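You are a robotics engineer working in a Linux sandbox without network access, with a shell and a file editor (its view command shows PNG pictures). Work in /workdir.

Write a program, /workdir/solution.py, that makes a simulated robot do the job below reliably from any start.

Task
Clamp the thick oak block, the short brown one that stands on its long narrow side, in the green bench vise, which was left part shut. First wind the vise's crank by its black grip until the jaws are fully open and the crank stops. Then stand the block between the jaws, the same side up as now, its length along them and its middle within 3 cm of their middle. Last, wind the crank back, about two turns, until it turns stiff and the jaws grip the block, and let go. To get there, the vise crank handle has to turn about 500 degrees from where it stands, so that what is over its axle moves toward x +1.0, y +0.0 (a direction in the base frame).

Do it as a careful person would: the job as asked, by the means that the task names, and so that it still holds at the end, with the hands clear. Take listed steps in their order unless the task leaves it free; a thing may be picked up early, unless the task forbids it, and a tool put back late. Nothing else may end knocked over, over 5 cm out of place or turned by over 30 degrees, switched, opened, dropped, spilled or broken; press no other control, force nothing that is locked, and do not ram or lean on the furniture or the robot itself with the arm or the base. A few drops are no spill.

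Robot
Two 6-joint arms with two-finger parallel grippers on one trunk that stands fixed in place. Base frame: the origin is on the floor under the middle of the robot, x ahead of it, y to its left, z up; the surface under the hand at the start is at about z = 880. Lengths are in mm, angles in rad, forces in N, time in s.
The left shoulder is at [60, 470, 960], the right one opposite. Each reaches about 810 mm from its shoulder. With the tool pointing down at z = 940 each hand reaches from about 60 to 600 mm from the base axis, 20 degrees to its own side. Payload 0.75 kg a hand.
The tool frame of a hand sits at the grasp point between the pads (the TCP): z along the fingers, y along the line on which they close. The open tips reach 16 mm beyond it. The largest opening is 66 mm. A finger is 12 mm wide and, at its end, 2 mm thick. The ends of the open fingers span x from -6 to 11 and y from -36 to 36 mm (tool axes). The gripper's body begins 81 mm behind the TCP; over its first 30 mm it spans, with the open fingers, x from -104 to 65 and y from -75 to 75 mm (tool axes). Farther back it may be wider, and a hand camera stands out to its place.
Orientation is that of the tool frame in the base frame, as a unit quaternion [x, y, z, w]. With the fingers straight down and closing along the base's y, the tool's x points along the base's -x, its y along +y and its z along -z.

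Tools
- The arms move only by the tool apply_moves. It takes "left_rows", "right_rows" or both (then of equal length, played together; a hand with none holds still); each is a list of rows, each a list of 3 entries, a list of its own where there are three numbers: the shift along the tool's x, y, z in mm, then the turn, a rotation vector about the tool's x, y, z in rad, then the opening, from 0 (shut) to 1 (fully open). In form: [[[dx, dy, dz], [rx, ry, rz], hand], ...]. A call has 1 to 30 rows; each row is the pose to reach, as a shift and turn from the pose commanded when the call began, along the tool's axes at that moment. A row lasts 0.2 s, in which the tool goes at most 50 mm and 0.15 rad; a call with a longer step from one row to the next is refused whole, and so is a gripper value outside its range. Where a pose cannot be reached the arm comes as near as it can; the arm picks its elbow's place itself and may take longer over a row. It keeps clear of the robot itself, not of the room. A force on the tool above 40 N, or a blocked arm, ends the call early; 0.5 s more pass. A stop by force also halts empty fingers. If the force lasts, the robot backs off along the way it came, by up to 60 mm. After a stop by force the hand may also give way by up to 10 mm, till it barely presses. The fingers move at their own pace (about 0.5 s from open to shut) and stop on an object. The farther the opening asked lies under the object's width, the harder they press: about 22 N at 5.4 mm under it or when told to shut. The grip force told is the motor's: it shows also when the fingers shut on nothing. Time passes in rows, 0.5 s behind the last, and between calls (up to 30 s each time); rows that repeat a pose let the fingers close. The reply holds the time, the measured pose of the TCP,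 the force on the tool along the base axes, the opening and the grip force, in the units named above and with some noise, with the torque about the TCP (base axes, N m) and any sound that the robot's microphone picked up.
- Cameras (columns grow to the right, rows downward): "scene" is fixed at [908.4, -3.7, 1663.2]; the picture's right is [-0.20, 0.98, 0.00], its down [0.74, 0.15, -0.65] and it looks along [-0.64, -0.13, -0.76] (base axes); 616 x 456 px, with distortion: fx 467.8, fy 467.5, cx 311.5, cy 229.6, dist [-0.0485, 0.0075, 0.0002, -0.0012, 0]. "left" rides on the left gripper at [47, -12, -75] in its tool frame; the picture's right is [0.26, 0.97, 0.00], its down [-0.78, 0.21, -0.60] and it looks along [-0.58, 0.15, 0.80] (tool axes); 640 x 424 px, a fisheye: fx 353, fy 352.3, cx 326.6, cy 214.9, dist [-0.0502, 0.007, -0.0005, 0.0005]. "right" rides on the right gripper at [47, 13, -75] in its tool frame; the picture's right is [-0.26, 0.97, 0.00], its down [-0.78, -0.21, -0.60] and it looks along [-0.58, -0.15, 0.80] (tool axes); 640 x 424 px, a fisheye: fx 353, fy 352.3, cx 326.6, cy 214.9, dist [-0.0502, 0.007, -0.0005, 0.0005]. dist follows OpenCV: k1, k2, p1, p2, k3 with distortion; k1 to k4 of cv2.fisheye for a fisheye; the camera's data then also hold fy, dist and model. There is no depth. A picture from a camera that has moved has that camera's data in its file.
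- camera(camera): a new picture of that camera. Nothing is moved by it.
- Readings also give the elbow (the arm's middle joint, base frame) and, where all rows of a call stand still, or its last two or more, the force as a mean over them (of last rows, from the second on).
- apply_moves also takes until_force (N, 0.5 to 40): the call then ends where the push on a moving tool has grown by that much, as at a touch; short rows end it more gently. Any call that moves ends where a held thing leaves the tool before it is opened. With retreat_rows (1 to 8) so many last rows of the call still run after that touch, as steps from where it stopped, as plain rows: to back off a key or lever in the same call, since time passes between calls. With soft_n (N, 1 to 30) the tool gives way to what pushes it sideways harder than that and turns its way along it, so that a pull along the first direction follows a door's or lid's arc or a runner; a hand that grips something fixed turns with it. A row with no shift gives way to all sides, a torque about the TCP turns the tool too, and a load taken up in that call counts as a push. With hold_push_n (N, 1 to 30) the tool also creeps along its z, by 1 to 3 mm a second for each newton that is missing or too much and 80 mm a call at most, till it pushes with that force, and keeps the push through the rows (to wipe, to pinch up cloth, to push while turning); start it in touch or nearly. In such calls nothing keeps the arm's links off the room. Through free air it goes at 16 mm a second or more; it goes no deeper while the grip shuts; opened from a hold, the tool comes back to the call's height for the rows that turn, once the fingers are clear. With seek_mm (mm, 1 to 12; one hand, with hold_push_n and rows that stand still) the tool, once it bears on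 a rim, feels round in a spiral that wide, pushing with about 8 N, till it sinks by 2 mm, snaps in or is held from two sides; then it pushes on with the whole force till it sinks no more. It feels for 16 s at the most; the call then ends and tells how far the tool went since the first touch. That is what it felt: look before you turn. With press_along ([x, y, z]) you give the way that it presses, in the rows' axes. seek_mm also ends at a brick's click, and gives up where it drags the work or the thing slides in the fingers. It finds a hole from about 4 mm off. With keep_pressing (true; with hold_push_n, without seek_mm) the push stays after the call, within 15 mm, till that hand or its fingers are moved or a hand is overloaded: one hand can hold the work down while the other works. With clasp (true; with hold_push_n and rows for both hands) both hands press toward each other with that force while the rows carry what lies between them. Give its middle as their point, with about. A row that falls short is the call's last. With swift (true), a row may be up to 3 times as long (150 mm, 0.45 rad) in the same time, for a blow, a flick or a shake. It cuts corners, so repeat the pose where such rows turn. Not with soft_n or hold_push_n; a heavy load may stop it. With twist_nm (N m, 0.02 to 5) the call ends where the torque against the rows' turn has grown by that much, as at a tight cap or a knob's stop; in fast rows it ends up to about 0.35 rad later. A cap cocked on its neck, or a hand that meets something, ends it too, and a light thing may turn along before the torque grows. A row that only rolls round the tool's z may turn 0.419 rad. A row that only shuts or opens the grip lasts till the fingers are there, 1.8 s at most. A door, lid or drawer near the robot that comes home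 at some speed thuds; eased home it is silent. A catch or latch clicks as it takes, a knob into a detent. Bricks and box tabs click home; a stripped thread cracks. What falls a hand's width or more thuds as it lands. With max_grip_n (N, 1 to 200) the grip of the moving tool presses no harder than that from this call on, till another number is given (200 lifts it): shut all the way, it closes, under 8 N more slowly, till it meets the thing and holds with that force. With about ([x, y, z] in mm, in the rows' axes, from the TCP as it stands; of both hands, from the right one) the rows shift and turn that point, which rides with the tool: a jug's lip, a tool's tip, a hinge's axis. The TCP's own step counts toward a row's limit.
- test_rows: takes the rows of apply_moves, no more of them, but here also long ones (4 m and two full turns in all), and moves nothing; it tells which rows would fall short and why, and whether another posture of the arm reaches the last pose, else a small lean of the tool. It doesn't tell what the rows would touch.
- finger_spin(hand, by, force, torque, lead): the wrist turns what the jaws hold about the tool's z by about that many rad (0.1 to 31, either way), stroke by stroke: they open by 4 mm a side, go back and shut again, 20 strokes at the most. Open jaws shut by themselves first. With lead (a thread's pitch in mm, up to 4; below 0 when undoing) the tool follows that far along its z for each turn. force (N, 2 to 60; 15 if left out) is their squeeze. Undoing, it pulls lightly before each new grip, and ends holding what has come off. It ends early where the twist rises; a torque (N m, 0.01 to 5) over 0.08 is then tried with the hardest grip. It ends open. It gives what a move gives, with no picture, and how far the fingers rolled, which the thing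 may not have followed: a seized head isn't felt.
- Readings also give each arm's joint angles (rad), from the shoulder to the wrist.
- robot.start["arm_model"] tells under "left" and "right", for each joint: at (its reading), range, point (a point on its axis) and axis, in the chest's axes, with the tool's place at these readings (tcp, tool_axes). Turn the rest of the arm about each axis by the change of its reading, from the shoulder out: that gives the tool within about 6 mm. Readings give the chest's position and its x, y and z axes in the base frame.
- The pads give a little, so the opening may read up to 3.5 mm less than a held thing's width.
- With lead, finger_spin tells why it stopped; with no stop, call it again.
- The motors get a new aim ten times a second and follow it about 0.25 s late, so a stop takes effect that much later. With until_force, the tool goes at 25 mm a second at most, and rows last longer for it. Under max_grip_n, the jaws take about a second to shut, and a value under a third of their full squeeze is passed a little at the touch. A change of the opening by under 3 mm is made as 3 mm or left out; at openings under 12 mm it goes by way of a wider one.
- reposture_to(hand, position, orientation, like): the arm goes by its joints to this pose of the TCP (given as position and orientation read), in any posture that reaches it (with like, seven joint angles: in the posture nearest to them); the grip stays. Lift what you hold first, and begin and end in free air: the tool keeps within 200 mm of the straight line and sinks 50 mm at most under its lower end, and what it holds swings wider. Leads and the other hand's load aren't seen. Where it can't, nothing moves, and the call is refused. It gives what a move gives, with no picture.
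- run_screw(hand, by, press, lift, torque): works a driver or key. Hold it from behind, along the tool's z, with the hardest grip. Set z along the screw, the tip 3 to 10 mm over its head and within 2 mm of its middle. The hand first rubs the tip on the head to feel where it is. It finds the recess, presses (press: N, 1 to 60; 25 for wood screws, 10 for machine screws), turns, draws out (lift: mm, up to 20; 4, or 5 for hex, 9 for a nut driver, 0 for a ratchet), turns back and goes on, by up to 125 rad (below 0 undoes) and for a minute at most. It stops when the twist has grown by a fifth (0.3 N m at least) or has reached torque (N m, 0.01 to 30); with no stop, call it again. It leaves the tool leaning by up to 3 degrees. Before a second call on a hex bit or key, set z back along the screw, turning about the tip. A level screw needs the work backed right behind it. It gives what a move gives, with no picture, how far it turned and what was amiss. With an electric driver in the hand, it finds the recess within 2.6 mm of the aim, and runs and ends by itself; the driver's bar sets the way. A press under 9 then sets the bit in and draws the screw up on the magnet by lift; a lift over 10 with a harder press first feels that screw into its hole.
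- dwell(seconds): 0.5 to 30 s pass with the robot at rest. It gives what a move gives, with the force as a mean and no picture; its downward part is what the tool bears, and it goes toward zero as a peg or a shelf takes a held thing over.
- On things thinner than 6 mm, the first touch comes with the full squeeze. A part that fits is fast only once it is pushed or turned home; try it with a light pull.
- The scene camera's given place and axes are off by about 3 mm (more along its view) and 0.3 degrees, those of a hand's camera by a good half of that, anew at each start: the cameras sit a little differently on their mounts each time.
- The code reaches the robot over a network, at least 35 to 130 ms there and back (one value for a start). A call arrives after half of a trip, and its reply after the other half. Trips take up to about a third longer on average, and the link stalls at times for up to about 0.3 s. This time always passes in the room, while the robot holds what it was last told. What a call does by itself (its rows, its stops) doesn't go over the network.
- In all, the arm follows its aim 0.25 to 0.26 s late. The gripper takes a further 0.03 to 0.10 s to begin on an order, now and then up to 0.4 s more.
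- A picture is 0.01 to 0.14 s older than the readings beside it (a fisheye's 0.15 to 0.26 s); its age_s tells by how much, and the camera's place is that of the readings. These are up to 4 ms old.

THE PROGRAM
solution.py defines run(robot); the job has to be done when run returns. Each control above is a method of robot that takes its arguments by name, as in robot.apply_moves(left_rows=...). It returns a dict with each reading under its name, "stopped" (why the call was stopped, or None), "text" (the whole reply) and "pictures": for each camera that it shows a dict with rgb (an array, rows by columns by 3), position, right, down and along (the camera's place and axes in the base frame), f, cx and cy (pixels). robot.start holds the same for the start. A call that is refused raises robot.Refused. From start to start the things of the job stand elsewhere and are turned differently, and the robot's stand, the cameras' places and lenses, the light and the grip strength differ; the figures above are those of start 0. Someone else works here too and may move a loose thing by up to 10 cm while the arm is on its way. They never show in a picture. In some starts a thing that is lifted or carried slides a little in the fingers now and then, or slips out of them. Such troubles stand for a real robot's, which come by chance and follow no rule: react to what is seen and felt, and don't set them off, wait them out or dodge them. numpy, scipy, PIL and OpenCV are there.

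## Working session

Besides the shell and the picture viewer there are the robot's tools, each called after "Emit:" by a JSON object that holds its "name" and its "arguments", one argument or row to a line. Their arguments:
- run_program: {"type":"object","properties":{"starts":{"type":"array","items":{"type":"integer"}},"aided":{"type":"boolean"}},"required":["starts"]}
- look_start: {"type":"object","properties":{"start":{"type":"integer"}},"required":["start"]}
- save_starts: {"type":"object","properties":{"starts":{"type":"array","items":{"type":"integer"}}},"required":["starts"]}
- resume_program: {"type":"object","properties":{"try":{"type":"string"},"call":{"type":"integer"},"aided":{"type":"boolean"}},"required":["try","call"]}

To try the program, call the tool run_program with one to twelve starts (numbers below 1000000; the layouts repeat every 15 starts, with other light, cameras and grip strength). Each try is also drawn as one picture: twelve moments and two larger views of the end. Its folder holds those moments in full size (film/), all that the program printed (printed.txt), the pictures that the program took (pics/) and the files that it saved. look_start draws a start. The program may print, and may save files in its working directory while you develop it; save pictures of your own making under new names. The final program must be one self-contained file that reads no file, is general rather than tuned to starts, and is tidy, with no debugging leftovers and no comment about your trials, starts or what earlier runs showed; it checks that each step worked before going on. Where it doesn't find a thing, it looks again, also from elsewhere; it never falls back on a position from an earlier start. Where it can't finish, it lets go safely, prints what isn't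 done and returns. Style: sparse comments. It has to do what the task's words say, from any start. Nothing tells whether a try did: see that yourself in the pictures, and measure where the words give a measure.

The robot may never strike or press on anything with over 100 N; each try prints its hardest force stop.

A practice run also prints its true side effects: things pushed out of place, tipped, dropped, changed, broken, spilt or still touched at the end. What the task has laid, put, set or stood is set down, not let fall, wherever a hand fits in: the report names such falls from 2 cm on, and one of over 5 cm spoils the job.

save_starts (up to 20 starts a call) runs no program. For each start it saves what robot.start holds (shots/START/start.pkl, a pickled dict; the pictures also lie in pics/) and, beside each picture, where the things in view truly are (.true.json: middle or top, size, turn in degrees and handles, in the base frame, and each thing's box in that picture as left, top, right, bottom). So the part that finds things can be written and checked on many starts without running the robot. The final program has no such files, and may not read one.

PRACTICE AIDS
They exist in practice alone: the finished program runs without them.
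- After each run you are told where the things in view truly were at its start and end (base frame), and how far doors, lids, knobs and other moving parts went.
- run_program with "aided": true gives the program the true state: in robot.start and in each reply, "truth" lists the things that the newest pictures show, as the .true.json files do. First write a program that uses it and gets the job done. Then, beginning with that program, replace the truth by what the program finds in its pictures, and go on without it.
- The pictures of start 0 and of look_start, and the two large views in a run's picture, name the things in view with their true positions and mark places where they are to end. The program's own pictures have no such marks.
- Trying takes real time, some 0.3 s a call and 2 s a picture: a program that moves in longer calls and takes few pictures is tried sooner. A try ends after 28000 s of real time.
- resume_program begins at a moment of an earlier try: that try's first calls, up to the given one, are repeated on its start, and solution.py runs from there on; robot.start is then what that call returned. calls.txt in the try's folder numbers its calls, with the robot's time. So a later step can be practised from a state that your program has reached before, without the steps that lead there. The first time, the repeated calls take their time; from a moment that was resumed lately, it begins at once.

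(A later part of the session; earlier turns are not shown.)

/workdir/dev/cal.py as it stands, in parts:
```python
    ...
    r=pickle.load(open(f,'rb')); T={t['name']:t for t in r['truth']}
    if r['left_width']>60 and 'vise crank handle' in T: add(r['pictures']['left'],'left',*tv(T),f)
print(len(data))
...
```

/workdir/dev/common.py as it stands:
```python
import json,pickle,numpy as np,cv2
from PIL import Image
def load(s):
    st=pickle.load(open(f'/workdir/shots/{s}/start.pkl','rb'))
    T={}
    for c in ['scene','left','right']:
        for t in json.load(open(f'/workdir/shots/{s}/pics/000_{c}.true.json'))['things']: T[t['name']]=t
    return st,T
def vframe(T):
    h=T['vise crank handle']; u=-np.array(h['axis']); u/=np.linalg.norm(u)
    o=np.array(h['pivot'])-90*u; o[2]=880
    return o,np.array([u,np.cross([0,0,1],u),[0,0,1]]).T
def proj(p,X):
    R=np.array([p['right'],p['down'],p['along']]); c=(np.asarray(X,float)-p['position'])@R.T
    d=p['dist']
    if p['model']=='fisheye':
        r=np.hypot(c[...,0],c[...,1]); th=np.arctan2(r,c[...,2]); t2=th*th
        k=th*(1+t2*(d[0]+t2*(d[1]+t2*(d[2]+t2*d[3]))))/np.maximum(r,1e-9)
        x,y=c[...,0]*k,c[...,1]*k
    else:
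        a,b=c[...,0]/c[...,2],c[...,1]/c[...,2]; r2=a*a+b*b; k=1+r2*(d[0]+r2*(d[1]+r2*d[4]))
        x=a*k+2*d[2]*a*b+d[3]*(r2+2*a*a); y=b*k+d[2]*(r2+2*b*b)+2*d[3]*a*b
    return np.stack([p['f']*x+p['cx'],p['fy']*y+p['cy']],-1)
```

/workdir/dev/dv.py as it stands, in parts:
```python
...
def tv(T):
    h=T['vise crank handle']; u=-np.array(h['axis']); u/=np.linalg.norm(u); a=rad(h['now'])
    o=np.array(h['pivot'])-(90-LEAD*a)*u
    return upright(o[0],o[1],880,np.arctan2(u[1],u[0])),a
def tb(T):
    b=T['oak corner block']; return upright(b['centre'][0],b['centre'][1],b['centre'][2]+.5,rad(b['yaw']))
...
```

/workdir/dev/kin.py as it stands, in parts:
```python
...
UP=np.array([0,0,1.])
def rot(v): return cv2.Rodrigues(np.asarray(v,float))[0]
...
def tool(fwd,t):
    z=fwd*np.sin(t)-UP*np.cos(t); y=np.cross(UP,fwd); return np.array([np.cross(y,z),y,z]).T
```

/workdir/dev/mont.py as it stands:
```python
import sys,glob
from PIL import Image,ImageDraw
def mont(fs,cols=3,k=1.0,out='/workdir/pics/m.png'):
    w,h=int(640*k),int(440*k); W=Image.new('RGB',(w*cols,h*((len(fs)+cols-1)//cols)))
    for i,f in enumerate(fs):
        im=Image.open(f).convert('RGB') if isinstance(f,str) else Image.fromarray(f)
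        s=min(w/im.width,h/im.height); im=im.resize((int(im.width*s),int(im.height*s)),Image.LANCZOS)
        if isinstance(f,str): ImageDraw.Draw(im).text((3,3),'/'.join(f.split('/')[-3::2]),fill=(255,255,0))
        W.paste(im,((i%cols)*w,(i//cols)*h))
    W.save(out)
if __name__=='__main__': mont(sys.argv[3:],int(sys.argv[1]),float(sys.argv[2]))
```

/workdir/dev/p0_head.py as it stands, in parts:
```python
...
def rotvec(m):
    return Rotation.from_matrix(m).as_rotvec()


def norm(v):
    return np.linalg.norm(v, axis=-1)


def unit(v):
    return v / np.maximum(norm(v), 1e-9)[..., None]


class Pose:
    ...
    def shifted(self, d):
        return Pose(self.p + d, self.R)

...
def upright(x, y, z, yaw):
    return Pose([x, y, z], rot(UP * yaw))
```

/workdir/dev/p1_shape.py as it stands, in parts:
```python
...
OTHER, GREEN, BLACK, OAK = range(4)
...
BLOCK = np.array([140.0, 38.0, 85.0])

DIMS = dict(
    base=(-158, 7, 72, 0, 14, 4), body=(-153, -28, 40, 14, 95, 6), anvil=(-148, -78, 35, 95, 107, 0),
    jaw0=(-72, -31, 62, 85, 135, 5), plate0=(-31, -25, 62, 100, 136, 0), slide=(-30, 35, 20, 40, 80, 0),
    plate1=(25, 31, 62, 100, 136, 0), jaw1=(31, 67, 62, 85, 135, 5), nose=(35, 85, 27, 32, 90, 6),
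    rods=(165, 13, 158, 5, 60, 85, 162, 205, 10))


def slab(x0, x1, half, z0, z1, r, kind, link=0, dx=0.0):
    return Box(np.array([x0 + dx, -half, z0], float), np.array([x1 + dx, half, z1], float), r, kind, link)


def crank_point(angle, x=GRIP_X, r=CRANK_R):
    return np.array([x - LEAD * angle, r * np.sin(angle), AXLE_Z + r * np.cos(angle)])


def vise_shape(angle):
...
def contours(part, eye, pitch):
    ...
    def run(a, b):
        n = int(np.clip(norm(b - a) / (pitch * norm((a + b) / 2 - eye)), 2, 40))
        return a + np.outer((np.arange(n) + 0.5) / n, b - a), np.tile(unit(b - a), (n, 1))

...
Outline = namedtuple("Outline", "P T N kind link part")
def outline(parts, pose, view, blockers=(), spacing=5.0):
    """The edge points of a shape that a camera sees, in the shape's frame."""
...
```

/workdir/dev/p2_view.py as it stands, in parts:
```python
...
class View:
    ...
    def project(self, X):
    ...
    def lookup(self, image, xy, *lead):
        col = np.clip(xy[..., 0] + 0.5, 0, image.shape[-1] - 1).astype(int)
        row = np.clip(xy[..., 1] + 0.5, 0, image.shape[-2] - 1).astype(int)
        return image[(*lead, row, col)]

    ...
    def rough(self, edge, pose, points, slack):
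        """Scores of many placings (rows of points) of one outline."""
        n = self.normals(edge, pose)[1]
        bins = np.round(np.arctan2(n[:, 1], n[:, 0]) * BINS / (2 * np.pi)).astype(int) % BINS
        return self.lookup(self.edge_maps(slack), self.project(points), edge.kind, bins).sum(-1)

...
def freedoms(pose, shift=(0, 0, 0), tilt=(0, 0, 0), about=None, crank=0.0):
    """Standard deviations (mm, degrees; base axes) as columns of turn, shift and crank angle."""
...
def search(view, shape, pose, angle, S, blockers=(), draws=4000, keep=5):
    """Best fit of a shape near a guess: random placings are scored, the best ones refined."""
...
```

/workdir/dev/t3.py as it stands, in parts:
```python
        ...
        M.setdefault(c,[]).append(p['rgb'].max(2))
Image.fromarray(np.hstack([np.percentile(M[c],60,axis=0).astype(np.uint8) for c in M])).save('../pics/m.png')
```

View /workdir/pics/m.png

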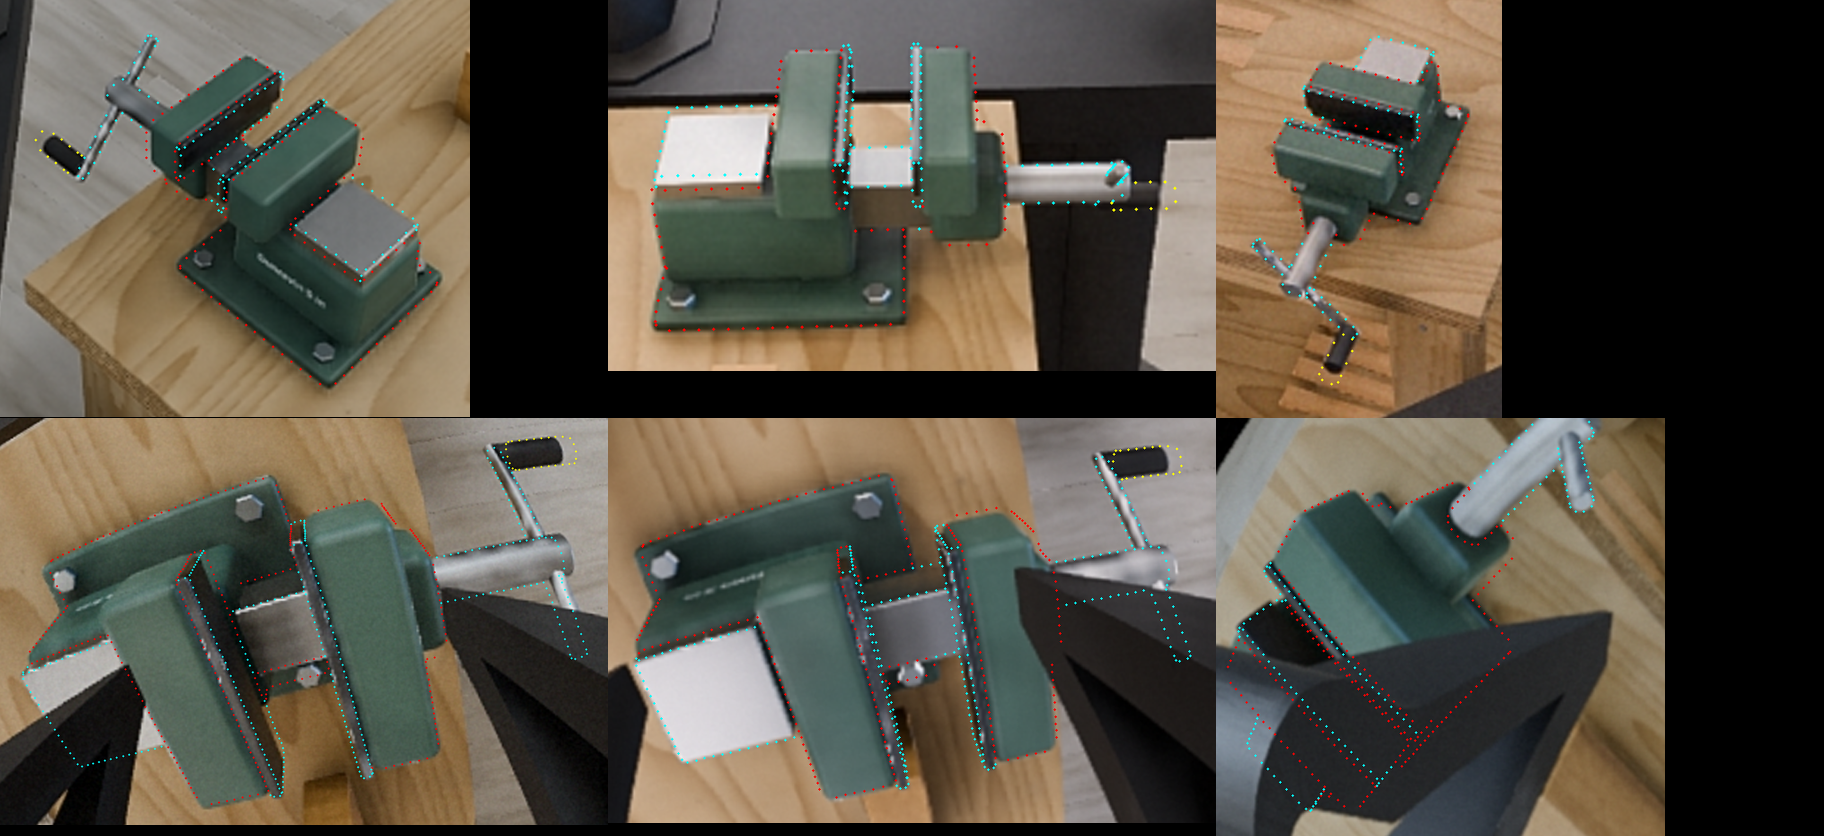

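```bash
cd /workdir/dev; sed -i "s/if r\['left_width'\]>60 and/if (f[-12:-9] in ('000','001','002') or f==sorted(glob.glob(os.path.dirname(f)+'\/c*_left.pkl'))[-1]) and/" cal.py; python3 cal.py
```

```text
57
0 0.354; 1 0.371; 2 0.361; 3 0.366; 4 0.366; 5 0.375; 6 0.379; 7 0.387; 8 0.393; 9 0.397; 10 0.406; 11 0.409; 12 0.413; 13 0.417; 
base [-162.2    9.4   76.     3.4   12.6    8. ] [0.4 0.3 0.1 2.  0.3 0.5]
body [-154.3  -28.    40.4   11.1   81.6    3.3] [0.6 0.8 0.3 1.7 0.8 1.2]
anvil [-150.4  -81.8   34.7   85.4   98.4    0. ] [0.4 0.3 0.1 0.5 0.3]
jaw0 [-70.9 -29.8  59.8  88.9 133.3   4.2] [0.4 1.4 0.3 0.9 0.5 1. ]
plate0 [-30.7 -26.3  59.6 104.  133.6   0. ] [0.3 0.3 0.2 0.5 0.3]
slide [-27.   35.4  20.1  41.3  78.4   0. ] [0.3 2.  0.1 0.5 0.3]
plate1 [ 24.5  28.6  59.6 105.4 133.9   0. ] [0.3 0.3 0.2 0.7 0.3]
jaw1 [ 26.8  64.   60.   85.9 134.8   6.4] [0.5 0.3 0.2 0.4 0.2 0.6]
nose [33.7 86.7 30.  27.3 91.6 17.9] [2.  0.3 0.4 0.7 0.9 1.1]
rods [167.9  13.2 157.3   4.9  59.8  88.9 158.  203.1   9.9] [0.4 0.1 0.3 0.  0.4 0.7 0.5 0.4 0. ]
[-1.1  1.3  0. ] [3.7 3.2 2.8]
```

View /workdir/pics/m.png

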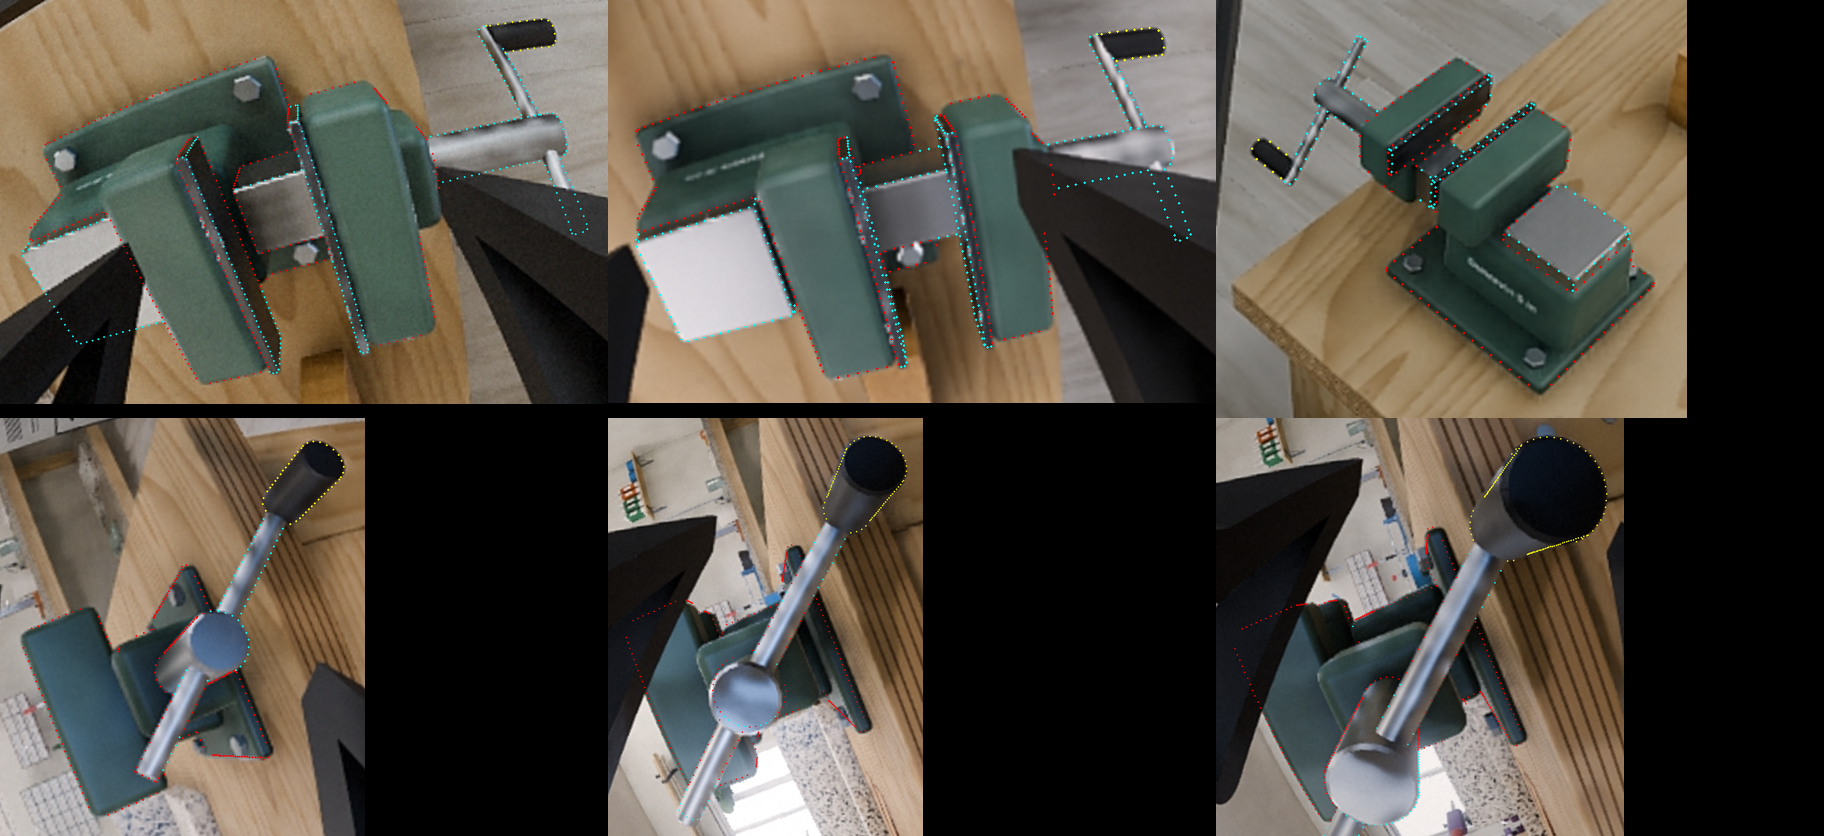

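```bash
cd /workdir/dev; python3 - <<'E'
import re
s=open('p1_shape.py').read()
a=s.index('DIMS = dict('); b=s.index('def slab')
s=s[:a]+'''DIMS = dict(
    base=(-161, 10, 75.5, 0, 13, 3), body=(-153, -27, 40, 13, 84, 5), anvil=(-149.5, -81, 34.7, 85, 98.5, 0),
    jaw0=(-70, -29.5, 60, 86, 134.5, 6), plate0=(-29.7, -25.3, 59.7, 104.5, 134, 0), slide=(-27, 35, 20, 41, 79, 0),
    plate1=(25.3, 29.7, 59.7, 104.5, 134, 0), jaw1=(29, 65, 60, 86, 134.5, 6), nose=(35, 87.5, 28, 30, 89, 8),
    rods=(168.8, 13, 158.2, 5, 60, 88, 159, 204, 10))


'''+s[b:]
s=s.replace("n = int(np.clip(norm(b - a) / (pitch * norm((a + b) / 2 - eye)), 2, 40))","n = int(np.clip(norm(unit(b - eye) - unit(a - eye)) / pitch, 1, 40))")
open('p1_shape.py','w').write(s)
E
cat > p3_find.py <<'E'
def best_places(view, shape, angle, centre, offsets, yaws, blockers):
    """For each yaw, the best of the given offsets of an upright shape."""
    places = []
    for yaw in yaws:
        pose = upright(*centre(yaw), yaw)
        edge = outline(shape(angle), pose, view, spacing=7.0)
        edge = Outline(*(a[edge.link < 2] for a in edge))
        got = view.rough(edge, pose, pose(edge.P) + offsets[:, None], 4 if view.camera == "scene" else 8)
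        places.append((got.max(), pose.shifted(offsets[got.argmax()])))
    return places


def grid(xs, ys, z=0.0):
    return np.array([(x, y, z) for x in xs for y in ys], float)


def spaced(places, count, apart, turn=0.3):
    kept = []
    for _, pose in sorted(places, key=lambda place: -place[0]):
        if all(pose.gap(other)[0] > apart or pose.gap(other)[1] > turn for other in kept):
            kept.append(pose)
            if len(kept) == count:
                break
    return kept


def loose(view, pose, shift, yaw, crank=0.0):
    """Freedoms of an upright thing on the bench, with the camera's own error added."""
    own = freedoms(pose, (shift, shift, 0), (0, 0, yaw), crank=crank)
    error = (2.5, 0.3) if view.camera == "scene" else (6.0, 3.0)
    return merged(own, freedoms(pose, [error[0]] * 3, [error[1]] * 3, view.pose.p))


def merged(*sets):
    axes, sizes, _ = np.linalg.svd(np.hstack(sets), full_matrices=False)
    return (axes * sizes)[:, sizes > 1e-7]


def find_vise(view, angle, blockers):
    """The vise anywhere in a picture."""
    spots = grid(range(100, 1000, 20), range(-900, 900, 20), BENCH + 60)
    body = spots[:, None] + grid(range(-60, 61, 20), range(-60, 61, 20))
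    green = view.lookup(view.colour[..., GREEN] * view.free, view.project(body)).mean(1)
    offsets = grid(range(-54, 55, 6), range(-54, 55, 6))
    places = []
    for spot in spaced([(g, Pose(p)) for g, p in zip(green, spots) if g > 0.12], 3, 130):
        def centre(yaw):
            return spot.p + [55 * np.cos(yaw), 55 * np.sin(yaw), -60]
        places += best_places(view, vise_shape, angle, centre, offsets, rad(np.arange(0, 360, 9)), blockers)
    fits = [search(view, vise_shape, pose, angle, loose(view, pose, 8, 5), blockers, 500, 2)
            for pose in spaced(places, 5, 25)]
    return max(fits, key=lambda fit: fit.score, default=None)


def oakiness(view, pose, blockers):
    """Share of the block's face that is wood-coloured, and how much redder it is than its surround."""
    lo, hi = view.project(pose(BLOCK_CORNERS)).min(0), view.project(pose(BLOCK_CORNERS)).max(0)
    mask = np.zeros(view.free.shape, np.uint8)
    hull = cv2.convexHull(np.clip(view.project(pose(BLOCK_CORNERS)), -3000, 3000).astype(np.int32))
    cv2.fillConvexPoly(mask, hull, 1)
    width = int(np.clip(norm(hi - lo) / 5, 9, 41))
    wood = (view.colour[..., OAK] > 0.5) & (view.free > 0)
    inner = (cv2.erode(mask, np.ones((3, 3))) > 0) & (view.free > 0)
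    ring = (cv2.dilate(mask, np.ones((width, width))) > cv2.dilate(mask, np.ones((5, 5)))) & wood
    if not (inner & wood).any():
        return 0.0, 0.0
    around = np.median(view.redness[ring]) if ring.sum() > 20 else 0.0
    return wood[inner].mean(), np.mean(view.redness[inner & wood]) - around


BLOCK_CORNERS = np.array([(x, y, z) for x in (-1, 1) for y in (-1, 1) for z in (-1, 1)]) * BLOCK / 2


def find_block(view, vise, blockers, near=None):
    """Fits of the block standing anywhere on the bench, the best first."""
    z = BENCH + BLOCK[2] / 2
    tiles = grid(range(200, 950, 90), range(-810, 811, 90), z)
    offsets = grid(range(-45, 45, 5), range(-45, 45, 5))
    wood = view.lookup(view.colour[..., OAK] * view.free, view.project(tiles[:, None] + offsets)).mean(1)
    wanted = (wood > 0.15) & (vise.inv()(tiles)[:, 0] < 140)
    if near is not None:
        wanted &= norm(tiles - near) < 220
    places = []
    for tile in tiles[wanted]:
        places += best_places(view, block_shape, 0.0, lambda _: tile, offsets, rad(np.arange(0, 180, 10)), blockers)
    fits = [search(view, block_shape, pose, 0.0, loose(view, pose, 6, 5), blockers, 300, 1)
            for pose in spaced(places, 30, 20)]
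    return sorted(fits, key=lambda fit: -fit.score)


E
cat > t5.py <<'E'
from dv import *
for s in map(int,sys.argv[1:]):
    st,T=load(s); V,a=tv(T); B=tb(T); v=View(st['pictures']['scene'],'scene'); t=time.time()
    f=find_vise(v,a,()); print(s,'vise',f.pose.p-V.p,'%.1f'%np.degrees(rotvec(f.pose.R@V.R.T)[2]),'sc %.0f m %.2f n %d'%f[2:5],'%.1fs'%(time.time()-t),end=' || ')
    t=time.time(); fs=find_block(v,f.pose,[(vise_shape(a),f.pose)]); good=[g for g in fs if norm(g.pose.p-B.p)<12]; bad=[g for g in fs if norm(g.pose.p-B.p)>40][:2]
    for g in good[:1]+bad: print((g.pose.p-B.p).round(),'%.0f'%((np.degrees(g.pose.yaw-B.yaw)+90)%180-90),'sc %.1f m %.2f n %d'%g[2:5],'w %.2f r %.3f'%oakiness(v,g.pose,()),end=' | ')
    print('%.1fs'%(time.time()-t))
E
export OMP_NUM_THREADS=1; python3 t5.py 0 1 2 3 4 5 6 7 8 9 > a.txt & python3 t5.py 10 11 12 13 14 15 16 17 18 19 > b.txt; wait; cat a.txt b.txt
```

```text
0 vise [ 2.1 -9.1  0.2] 0.3 sc 54 m 0.39 n 201 2.5s || [ 2. -8. -0.] 0 sc 26.9 m 0.52 n 67 w 1.00 r 0.004 | [-89. 118.   0.] 11 sc 17.2 m 0.39 n 65 w 1.00 r -0.025 | [ 112. -150.   -0.] 3 sc 15.5 m 0.42 n 54 w 1.00 r 0.002 | 2.4s
1 vise [ 0.1  1.2 -0.5] 0.3 sc 37 m 0.34 n 171 2.2s || [-242. -497.   -2.] -85 sc 12.6 m 0.44 n 39 w 1.00 r 0.059 | [-246.   88.   -1.] -2 sc 11.0 m 0.36 n 48 w 1.00 r 0.044 | 3.2s
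2 vise [-2.9 -0.5  3.4] -0.4 sc 52 m 0.45 n 164 2.1s || [-3. -1.  1.] 0 sc 20.5 m 0.47 n 59 w 0.90 r 0.047 | [55.  3.  0.] 5 sc 10.4 m 0.30 n 63 w 0.98 r 0.053 | [68.  4.  3.] 6 sc 9.2 m 0.28 n 65 w 0.97 r 0.045 | 2.0s
3 vise [-1.5  4.5 -0.1] 0.1 sc 39 m 0.30 n 221 2.3s || [-5.  3.  3.] 1 sc 7.8 m 0.33 n 38 w 0.83 r 0.064 | [  85. -201.    1.] -1 sc 11.6 m 0.35 n 51 w 1.00 r 0.002 | [ 106. -201.   -1.] -2 sc 10.3 m 0.32 n 51 w 1.00 r 0.003 | 2.1s
4 vise [ 8.7 -8.5 -2. ] -0.1 sc 61 m 0.46 n 182 2.3s || [-19. -37.  -2.] 1 sc 11.2 m 0.36 n 51 w 0.99 r 0.031 | [43. 27.  0.] 3 sc 9.0 m 0.30 n 52 w 0.99 r 0.061 | 2.7s
5 vise [ 0.7 -1.8  1.9] -0.1 sc 70 m 0.47 n 200 2.2s || [ 0. -4. -1.] 0 sc 27.1 m 0.49 n 74 w 1.00 r 0.082 | [23. 73. -1.] 0 sc 15.1 m 0.34 n 70 w 1.00 r -0.082 | [-74. 111.   1.] 14 sc 14.3 m 0.43 n 51 w 1.00 r 0.044 | 2.5s
6 vise [-3.1  1.5 -0. ] 0.5 sc 60 m 0.46 n 173 2.2s || [-0.  2. -0.] 0 sc 27.4 m 0.54 n 65 w 1.00 r 0.061 | [-32. 138.  -0.] 0 sc 16.7 m 0.48 n 46 w 1.00 r -0.006 | [ 54. 138.  -1.] 1 sc 15.8 m 0.48 n 44 w 1.00 r -0.006 | 2.4s
7 vise [-6.2 -4.8 -2.2] -0.2 sc 74 m 0.47 n 211 2.3s || [-5. -6. -0.] -0 sc 24.4 m 0.56 n 56 w 1.00 r 0.004 | [152.  75.  -0.] -1 sc 10.3 m 0.34 n 47 w 1.00 r -0.019 | [-337.   -2.   -0.] 90 sc 9.7 m 0.38 n 37 w 0.72 r 0.003 | 2.1s
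8 vise [-2.2 -8.  -2. ] 0.3 sc 51 m 0.42 n 169 1.9s || [-1. -6.  0.] 1 sc 23.6 m 0.55 n 55 w 1.00 r 0.062 | [ 34. 163.  -1.] 19 sc 12.7 m 0.35 n 55 w 1.00 r 0.029 | [32. 62.  1.] -0 sc 10.4 m 0.31 n 55 w 1.00 r 0.028 | 1.7s
9 vise [-4.2  2.4 -0.2] -0.1 sc 62 m 0.45 n 189 2.1s || [-3.  2. -1.] 0 sc 27.8 m 0.52 n 70 w 1.00 r -0.008 | [-52.   2.  -0.] -0 sc 17.5 m 0.38 n 67 w 0.99 r -0.033 | [-16.  44.  -1.] 6 sc 13.9 m 0.40 n 51 w 0.99 r 0.027 | 1.9s
10 vise [11.5  0.1 -1.9] 0.2 sc 49 m 0.39 n 181 2.3s || [11.  0. -0.] 1 sc 21.5 m 0.49 n 58 w 1.00 r 0.071 | [-62. 123.  -0.] 8 sc 17.3 m 0.42 n 58 w 1.00 r 0.006 | [ 34. 127.  -1.] 9 sc 16.6 m 0.40 n 60 w 1.00 r 0.034 | 2.7s
11 vise [-3.7 -6.1 -6.5] -0.1 sc 81 m 0.47 n 236 2.6s || [-253. -314.    1.] 90 sc 16.8 m 0.37 n 69 w 1.00 r 0.000 | [-275. -292.    2.] -89 sc 12.1 m 0.31 n 68 w 1.00 r -0.004 | 2.7s
12 vise [-4.8  0.5 -0.6] -0.0 sc 54 m 0.39 n 196 2.3s || [-4.  0. -1.] 0 sc 28.6 m 0.53 n 70 w 1.00 r 0.045 | [ 33. 148.  -1.] -0 sc 17.5 m 0.36 n 73 w 1.00 r 0.002 | [-23. 149.  -1.] 1 sc 16.6 m 0.36 n 70 w 1.00 r -0.003 | 2.5s
13 vise [ 6.8 -2.3 -0.3] 0.1 sc 60 m 0.45 n 187 2.3s || [ 6. -1. -2.] 1 sc 23.6 m 0.46 n 70 w 1.00 r 0.097 | [-19. 141.  -0.] 10 sc 16.8 m 0.36 n 70 w 0.99 r 0.048 | [-85. 129.   0.] 10 sc 15.5 m 0.44 n 48 w 1.00 r 0.009 | 2.7s
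14 vise [-0.  -1.2  0.1] -0.1 sc 75 m 0.45 n 231 2.4s || [-0. -4.  0.] -1 sc 11.7 m 0.38 n 47 w 0.99 r 0.100 | [ 139. -210.    2.] -1 sc 9.3 m 0.32 n 51 w 1.00 r 0.000 | [-250. -331.    1.] 90 sc 7.8 m 0.24 n 71 w 0.97 r 0.000 | 2.4s
15 vise [-7.2 -3.5  1.2] 0.0 sc 65 m 0.47 n 188 2.2s || [-5. -4.  0.] 0 sc 25.4 m 0.53 n 63 w 1.00 r 0.022 | [-40.  -3.   1.] -2 sc 15.1 m 0.39 n 63 w 1.00 r -0.007 | [-27.  97.   0.] 1 sc 15.1 m 0.45 n 46 w 1.00 r -0.004 | 2.3s
16 vise [-2.2 -0.1  0.7] 0.3 sc 89 m 0.50 n 233 2.3s || [-2. -2.  1.] 0 sc 17.7 m 0.50 n 48 w 1.00 r 0.112 | [ 101. -187.    1.] 2 sc 10.7 m 0.33 n 51 w 1.00 r -0.004 | [-335. -435.   -1.] 90 sc 10.7 m 0.46 n 33 w 1.00 r 0.055 | 2.3s
17 vise [-2.1 -3.5 -0. ] 0.4 sc 55 m 0.47 n 156 2.0s || [-0. -2. -0.] 1 sc 24.1 m 0.54 n 57 w 1.00 r 0.095 | [ 78. 123.   1.] -3 sc 15.9 m 0.39 n 60 w 1.00 r 0.004 | [-19. 121.   2.] 2 sc 13.8 m 0.37 n 57 w 1.00 r -0.006 | 2.4s
18 vise [-3.   0.3  1.3] 0.5 sc 64 m 0.36 n 265 2.1s || [-4. -1.  2.] 2 sc 12.4 m 0.45 n 38 w 0.67 r 0.053 | [-299.  119.   -1.] 0 sc 11.6 m 0.31 n 64 w 0.96 r -0.017 | [83.  1.  1.] 1 sc 9.8 m 0.31 n 53 w 0.96 r 0.027 | 1.6s
19 vise [-2.7 -6.8 -1.8] 0.3 sc 67 m 0.45 n 201 2.1s || [-2. -6.  0.] 0 sc 23.3 m 0.52 n 60 w 1.00 r 0.017 | [-67.  12.   0.] -0 sc 12.3 m 0.35 n 57 w 0.99 r 0.003 | [-105.  -26.   -0.] 0 sc 10.9 m 0.33 n 55 w 0.99 r 0.007 | 2.5s
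```

```bash
cd /workdir/dev; cat > t6.py <<'E'
from common import *
def rect(s,z,k=0.9):
    st,T=load(s); p=st['pictures']['scene']
    a=np.arange(-700,700,1/k); b=np.arange(-300,300,1/k); A,B=np.meshgrid(a,b)
    uv=proj(p,np.stack([B,A,A*0+z],-1)).astype(np.float32)
    im=cv2.remap(np.clip(p['rgb']*1.6,0,255).astype(np.uint8),uv[...,0],uv[...,1],cv2.INTER_CUBIC)
    for x in range(-300,300,50):
        for y in range(-700,700,100): cv2.circle(im,(int((y+700)*k),int((x+300)*k)),2,(255,0,0),-1)
        cv2.putText(im,str(x),(0,int((x+300)*k)+4),0,0.4,(255,255,0))
    return im
W=np.vstack([np.hstack([rect(s,833,.62) for s in ss]) for ss in ((12,4),(16,1))])
Image.fromarray(W).save('../pics/m.png')
E
python3 t6.py
```

```text
(no output)
```

View /workdir/pics/m.png

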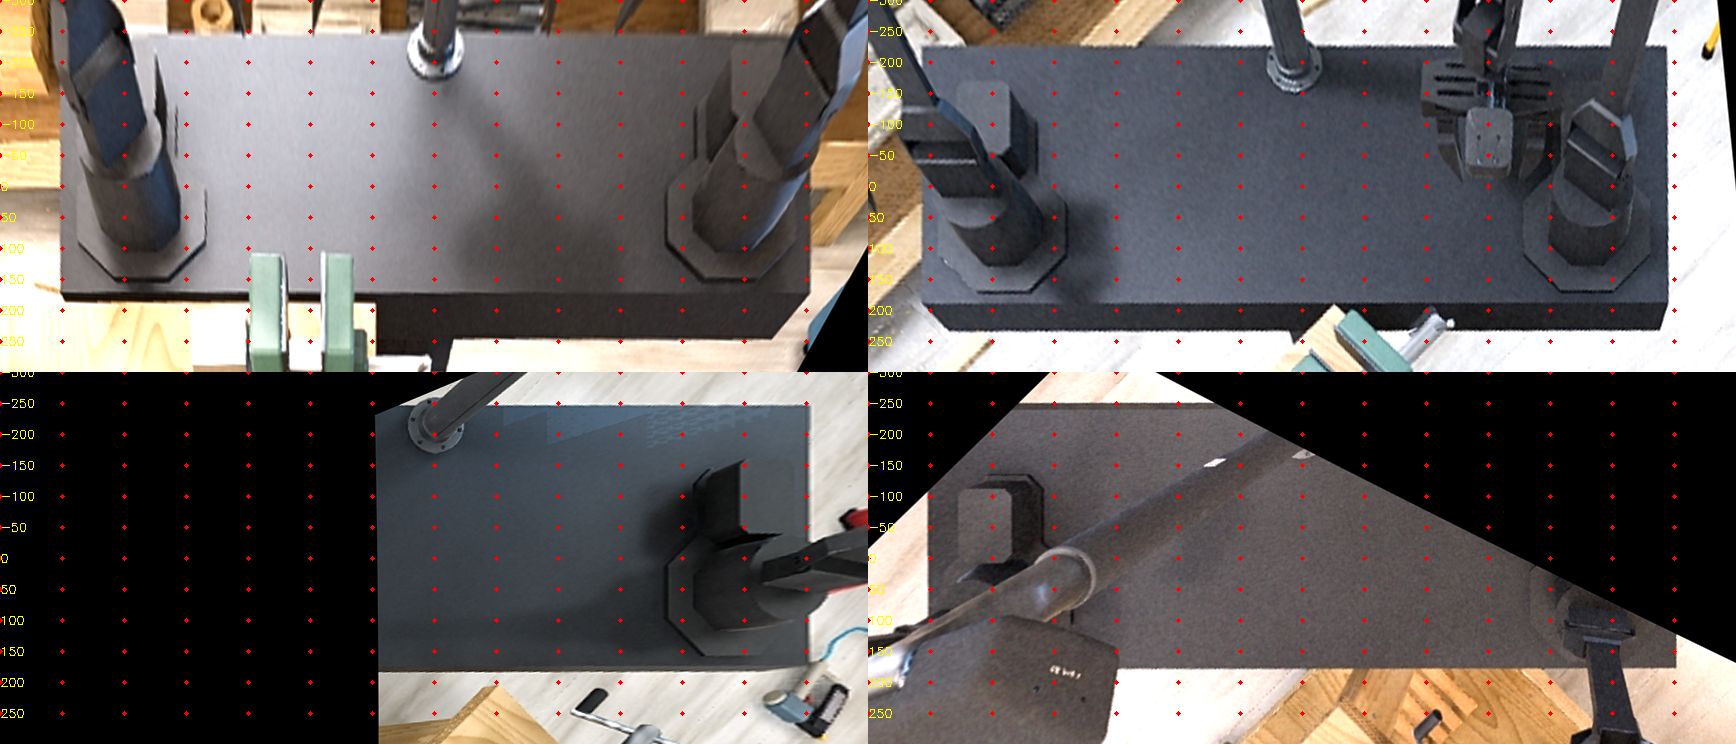

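```bash
cd /workdir/dev; cat > p4_arm.py <<'E'
# ---------------------------------------------------------------- arms

class Unfinished(Exception):
    pass


TRUNK = ([slab(-245, 180, 605, 700, 835, 0, OTHER), Rod(np.array([-205.0, 0, 835]), np.array([-205.0, 0, 1600]), 40, OTHER)],
         Pose([0, 0, 0]))
HAND_BODY = [slab(-104, -40, 30, -135, -81, 0, OTHER), slab(-45, 68, 70, -135, -75, 0, OTHER),
             slab(-22, 25, 50, -81, -35, 0, OTHER), slab(-10, 14, 34, -35, 16, 0, OTHER)]
HAND_POINTS = np.vstack([grid((-6, 11), (-36, 36), 16), grid((-20, 22), (-62, 62), -40), grid((64,), (-35, 35), -62)]
                        + [grid((-104, -60, -20, 20, 65), (-75, -25, 25, 75), z) for z in (-81, -115)]
                        + [grid((-45, 45), (-45, 45), z) for z in (-160, -215)])


def distance(points, things):
    """Least distance of the points from a list of (shape, pose)."""
    least = np.inf
    for shape, pose in things:
        local = pose.inv()(points)
        for part in shape:
            if isinstance(part, Box):
                over = np.maximum(part.lo - local, local - part.hi)
                d = norm(np.maximum(over, 0)) + np.minimum(over.max(1), 0)
            else:
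                span = part.b - part.a
                d = norm(local - part.a - np.outer(np.clip((local - part.a) @ span / (span @ span), 0, 1), span)) - part.r
            least = min(least, d.min())
    return least


def swing(a, b, axis):
    return np.arctan2(np.cross(a, b) @ axis, a @ b - (a @ axis) * (b @ axis))


def wrap(angle):
    return (angle + np.pi) % (2 * np.pi) - np.pi


def leaning(tilt):
    """Tool axes with the fingers down and leaning toward +x."""
    return rot([0, np.pi - rad(tilt), 0])


class Arm:
    JOINTS = [0, 1, 3, 4, 5, 6]

    def __init__(self, robot, side):
        self.robot, self.side = robot, side
        model = robot.start["arm_model"][side]
        chest = Pose(robot.start["chest position"], np.array(robot.start["chest axes"]).T)
        self.limits = np.array(model["range"])[self.JOINTS]
        self.points = chest(np.array(model["point"])[self.JOINTS])
        self.axes = unit(np.array(model["axis"])[self.JOINTS] @ chest.R.T)
        self.tool = chest * Pose(model["tcp"], Rotation.from_matrix(np.array(model["tool_axes"]).T).as_matrix())
        self.tool, self.points, self.axes = self.chain(-np.array(model["at"])[self.JOINTS])
        self.shoulder = self.points[1]
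        self.read(robot.start)
        self.aim, self.opening = self.pose, 1.0
        eye = View(robot.start["pictures"][side], side).pose if side in robot.start["pictures"] else None
        self.mount = self.pose.inv() * eye

    def chain(self, q):
        frame, points, axes = Pose([0, 0, 0]), [], []
        for point, axis, angle in zip(self.points, self.axes, q):
            points.append(frame(point))
            axes.append(frame.R @ axis)
            turn = rot(axis * angle)
            frame = frame * Pose(point - turn @ point, turn)
        return frame * self.tool, np.array(points), np.array(axes)

    def solve(self, pose):
        """Joint angles for a pose, elbow up and wrist unflipped; None where it is out of reach."""
        a, (_, shoulder, elbow, _, wrist, _) = self.axes, self.points
        turn = pose.R @ self.tool.R.T
        target = pose.p + turn @ (wrist - self.tool.p) - shoulder
        upper, lower = elbow - shoulder, wrist - elbow
        cosine = (target @ target - upper @ upper - lower @ lower) / (2 * norm(upper) * norm(lower))
        if abs(cosine) >= 1:
            return None
        q0 = swing(np.cross(a[1], UP), target, a[0])
        q2 = np.arccos(cosine) - swing(upper, lower, a[2])
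        q1 = swing(upper + rot(a[2] * q2) @ lower, rot(-a[0] * q0) @ target, a[1])
        rest = (rot(a[0] * q0) @ rot(a[1] * q1) @ rot(a[2] * q2)).T @ turn
        q4 = np.arccos(np.clip(a[3] @ rest @ a[5] * np.sign(a[3] @ a[5]), -1, 1))
        q3 = swing(rot(a[4] * q4) @ a[5], rest @ a[5], a[3])
        q5 = swing(a[4], (rot(a[3] * q3) @ rot(a[4] * q4)).T @ rest @ a[4], a[5])
        return np.array([q0, q1, q2, q3, q4, q5])

    def ease(self, q):
        """Margin (rad) of a posture from joint limits, a straight elbow and a straight wrist."""
        if q is None:
            return -1.0
        return min((q - self.limits[:, 0]).min(), (self.limits[:, 1] - q).min(), 0.6 * (q[2] - 0.2), q[4] - 0.2)

    def hull(self, q):
        pose, points, _ = self.chain(q)
        forearm = points[2] + np.outer([0, 0.25, 0.5, 0.75], points[4] - points[2])
        return np.vstack([pose(HAND_POINTS), forearm - 35 * UP, forearm + 35 * UP])

    def solids(self, q=None):
        pose, points, _ = self.chain(self.q if q is None else q)
        ends = [self.shoulder - 120 * UP, self.shoulder, points[2], points[4], pose([0, 0, -120])]
        links = [Rod(a, b, r, OTHER) for a, b, r in zip(ends, ends[1:], (70, 40, 40, 40))]
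        return [(links, Pose([0, 0, 0])), (HAND_BODY, pose)]

    def read(self, reply):
        name = self.side + "_"
        self.pose = Pose(reply[name + "position"], Rotation.from_quat(reply[name + "orientation"]).as_matrix())
        self.q = np.array(reply[name + "joint angles"])[self.JOINTS]
        self.force = np.array(reply.get(name + "mean force", reply[name + "ft_force"]))
        self.width = reply[name + "width"]

    def play(self, poses, opening=None, **options):
        """Runs through the poses, one a row. Returns why it stopped early, or None."""
        if opening is not None:
            self.opening = opening
        for i in range(0, len(poses), 30):
            part, back = poses[i:i + 30], self.aim.inv()
            rows = [[(back * pose).p.tolist(), rotvec((back * pose).R).tolist(), self.opening] for pose in part]
            reply = self.robot.apply_moves(**{self.side + "_rows": rows}, **options)
            self.read(reply)
            self.aim = self.pose if reply["stopped"] else part[-1]
            if reply["stopped"] or "short" in reply["text"]: LOG(self.side, "REPLY", reply["stopped"], reply["text"].split("]]")[-1])  # DBG
            if reply["stopped"]:
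                return reply["stopped"]
        return None

    @staticmethod
    def line(start, goal, step):
        turn = rotvec(start.R.T @ goal.R)
        n = max(1, int(np.ceil(max(norm(goal.p - start.p) / step, norm(turn) / 0.13))))
        return [Pose(start.p + (goal.p - start.p) * i / n, start.R @ rot(turn * i / n)) for i in range(1, n + 1)]

    def through(self, goals, step=30.0, opening=None, hold=1):
        poses, last = [], self.aim
        for goal in goals:
            poses += self.line(last, goal, step)
            last = goal
        return self.play(poses + [last] * hold, opening)

    def aim_for(self, goal, gain=1.0):
        """The command that makes up for the present difference between reading and goal."""
        turn = rot(gain * rotvec(goal.R @ self.pose.R.T))
        return Pose(self.aim.p + gain * (goal.p - self.pose.p), turn @ self.aim.R)

    def settle(self, goal, within=2.0, tries=5):
        """Nudges the command until the soft joints read the goal."""
        for _ in range(tries):
            off, turn = self.pose.gap(goal)
            aim = self.aim_for(goal)
            if (off < within and turn < 0.008 * within) or aim.gap(goal)[0] > 35:
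                break
            stopped = self.through([aim], 15.0)
            if stopped:
                return stopped
        return None

    def reach(self, goal, step=25.0, within=2.0):
        return self.through([goal], step) or self.settle(goal, within)

    def fingers(self, opening):
        return self.play([self.aim] * 4, opening)

    def route(self, goal, things, load=None):
        """Postures from here to the goal that keep clear of the things; None if none is found."""
        def room(q):
            points = self.hull(q) if load is None else np.vstack([self.hull(q), self.chain(q)[0](load)])
            return distance(points, things)

        def legs(stops):
            path = []
            for a, b in zip(stops, stops[1:]):
                n = int(np.ceil(np.abs(b - a).max() / 0.03)) + 1
                path += [a + (b - a) * i / n for i in range(1, n + 1)]
            return path

        start, end = self.solve(self.pose), self.solve(goal)
        if end is None:
            return None
        start = self.q if start is None or np.abs(start - self.q).max() > 0.3 else start
        ends = room(start), room(end)

        def clear(path):
            for q in path[::3]:
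                near = min(ends[0] + 60 * norm(q - start), ends[1] + 60 * norm(q - end))
                if room(q) < min(35.0, near - 8):
                    return False
            return True

        def lifted(pose, height):
            q = self.solve(pose.shifted(height * UP))
            return [q] if self.ease(q) > 0 else []

        rng = np.random.default_rng(0)
        options = [[]] + [lifted(self.pose, a) * (a > 0) + lifted(goal, b) * (b > 0)
                          for h in (60, 120, 200) for a, b in ((h, 0), (0, h), (h, h))]
        middle = (start + end) / 2 + [0, -0.3, -0.2, 0, 0, 0]
        options += [[middle + rng.normal(size=6) * (0.1 + i / 250)] for i in range(150)]
        for stops in options:
            if all(self.ease(q) > 0 for q in stops) and clear(legs([start] + stops + [end])):
                return legs([start] + stops + [end])
        return None

    def travel(self, goal, things, load=None, step=40.0):
        """Goes to a pose by way of the joints. Returns why it did not get there, or None."""
        path = self.route(goal, things, load)
        if path is None:
            return "no clear way"
        marks, last = [], self.aim
        poses = [self.chain(q)[0] for q in path[:-1]] + [goal]
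        for pose, after in zip(poses, poses[1:] + [None]):
            if after is None or last.gap(after)[0] > step or last.gap(after)[1] > 0.125:
                marks.append(pose)
                last = pose
        stopped = self.through(marks, step + 5)
        return stopped or ("fell short" if self.pose.gap(goal)[0] > 40 else None)


E
cat > t7.py <<'E'
from dv import *
class Rb: pass
np.set_printoptions(precision=2,suppress=True,linewidth=200)
for s in (0,3,10,1,14):
    st,T=load(s); V,a=tv(T); rb=Rb(); rb.start=st; L=Arm(rb,'left'); R=Arm(rb,'right')
    if s==0: print(L.solve(L.pose),L.q,R.solve(R.pose),R.q)
    for t in (45,50,60,70):
        row=[]
        for ph in range(-120,121,15):
            m=[]
            for a in rad(np.arange(0,360,20)):
                P=V*Pose(crank_point(a),rot([rad(ph),0,0])@rot(UP*np.pi)@leaning(t)); q=L.solve(P); e=L.ease(q)
                if q is not None:
                    assert L.chain(q)[0].gap(P)[0]<1.5 and L.chain(q)[0].gap(P)[1]<.01,L.chain(q)[0].gap(P)
                    if distance(L.hull(q),[TRUNK])<15: e=-.5
                m.append(e)
            row.append('%5.2f'%min(m))
        print(s,t,' '.join(row))
print('    ',' '.join('%5d'%p for p in range(-120,121,15)))
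E
python3 t7.py
```

```text
[ 1.06  0.37  0.83 -0.    1.95  1.05] [1.06 0.38 0.83 0.   1.95 1.05] [ 0.87  0.13  1.18 -0.    1.84  0.87] [ 0.87  0.13  1.18 -0.    1.84  0.87]
0 45 -0.50 -0.50 -0.50 -0.50 -0.01 -0.13 -0.18  0.04  0.30  0.44  0.29  0.07 -1.00 -1.00 -1.00 -1.00 -1.00
0 50 -0.50 -0.50 -0.50 -0.50 -0.05 -0.19 -0.13  0.06  0.29  0.46  0.34  0.20  0.03 -1.00 -1.00 -1.00 -1.00
0 60 -0.50 -0.50 -0.50 -0.50 -0.09 -0.04 -0.07  0.20  0.35  0.48  0.39  0.31  0.22  0.13  0.06  0.01 -0.01
0 70 -0.50 -0.50 -0.50 -0.50  0.21 -0.08 -0.08  0.13  0.47  0.46  0.41  0.36  0.30  0.25  0.20  0.16  0.14
3 45 -0.50 -0.50 -0.50 -0.50 -0.03 -0.13 -0.12  0.10  0.04 -1.00 -1.00 -1.00 -1.00 -1.00 -1.00 -1.00 -1.00
3 50 -0.50 -0.50 -0.50 -0.50 -0.10 -0.15 -0.19  0.04  0.24 -1.00 -1.00 -1.00 -1.00 -1.00 -1.00 -1.00 -1.00
3 60 -0.50 -0.50 -0.50 -0.50 -0.06 -0.10 -0.09  0.08  0.24  0.20 -1.00 -1.00 -1.00 -1.00 -1.00 -1.00 -1.00
3 70 -0.50 -0.50 -0.50 -0.50  0.09 -0.08 -0.06  0.23  0.30  0.24  0.18  0.10  0.01 -0.09 -1.00 -0.20 -0.15
10 45 -0.50 -0.50 -0.50 -0.07 -0.05 -0.19 -0.07  0.16  0.41  0.38  0.18 -1.00 -1.00 -1.00 -1.00 -1.00 -1.00
10 50 -0.08 -0.50 -0.08 -0.06 -0.07 -0.08 -0.07  0.20  0.42  0.41  0.26  0.03 -1.00 -1.00 -1.00 -1.00 -1.00
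10 60  0.09  0.03  0.01  0.05  0.18 -0.04 -0.07  0.35  0.49  0.43  0.34  0.24  0.12  0.02 -0.06 -0.10 -0.10
10 70  0.31  0.31  0.32  0.37  0.14 -0.06 -0.08  0.21  0.47  0.42  0.36  0.30  0.24  0.18  0.13  0.10  0.09
1 45 -0.50 -0.50 -0.50 -0.50 -0.50 -0.50 -0.50 -0.16 -0.03 -0.16  0.10  0.33 -0.50 -0.50 -0.50 -0.50 -0.50
1 50 -0.50 -0.50 -0.50 -0.50 -0.50 -0.50 -0.50 -0.50 -0.06 -0.10  0.03 -0.50 -0.50 -0.50 -0.50 -0.50 -0.50
1 60 -0.50 -0.50 -0.50 -0.50 -0.50 -0.50 -0.50 -0.50 -0.50 -0.50 -0.50 -0.50 -0.50 -0.50 -0.50 -0.50 -0.50
1 70 -0.50 -0.50 -0.50 -0.50 -0.50 -0.50 -0.50 -0.50 -0.50 -0.50 -0.50 -0.50 -0.50 -0.50 -0.50 -0.50 -0.50
14 45 -0.50 -0.50 -0.50 -0.50 -0.50 -0.50 -0.02 -0.10 -0.10 -0.01  0.29  0.54  0.55  0.56  0.54  0.41 -0.50
14 50 -0.50 -0.50 -0.50 -0.50 -0.50 -0.50 -0.50 -0.05 -0.06 -0.04  0.25  0.48  0.49  0.50  0.51  0.42 -0.50
14 60 -0.50 -0.50 -0.50 -0.50 -0.50 -0.50 -0.50 -0.50 -0.16  0.00  0.24  0.39  0.40  0.40  0.41 -0.50 -0.50
14 70 -0.50 -0.50 -0.50 -0.50 -0.50 -0.50 -0.50 -0.50 -0.50 -0.08  0.14  0.30  0.32 -0.50 -0.50 -0.50 -0.50
      -120  -105   -90   -75   -60   -45   -30   -15     0    15    30    45    60    75    90   105   120
```

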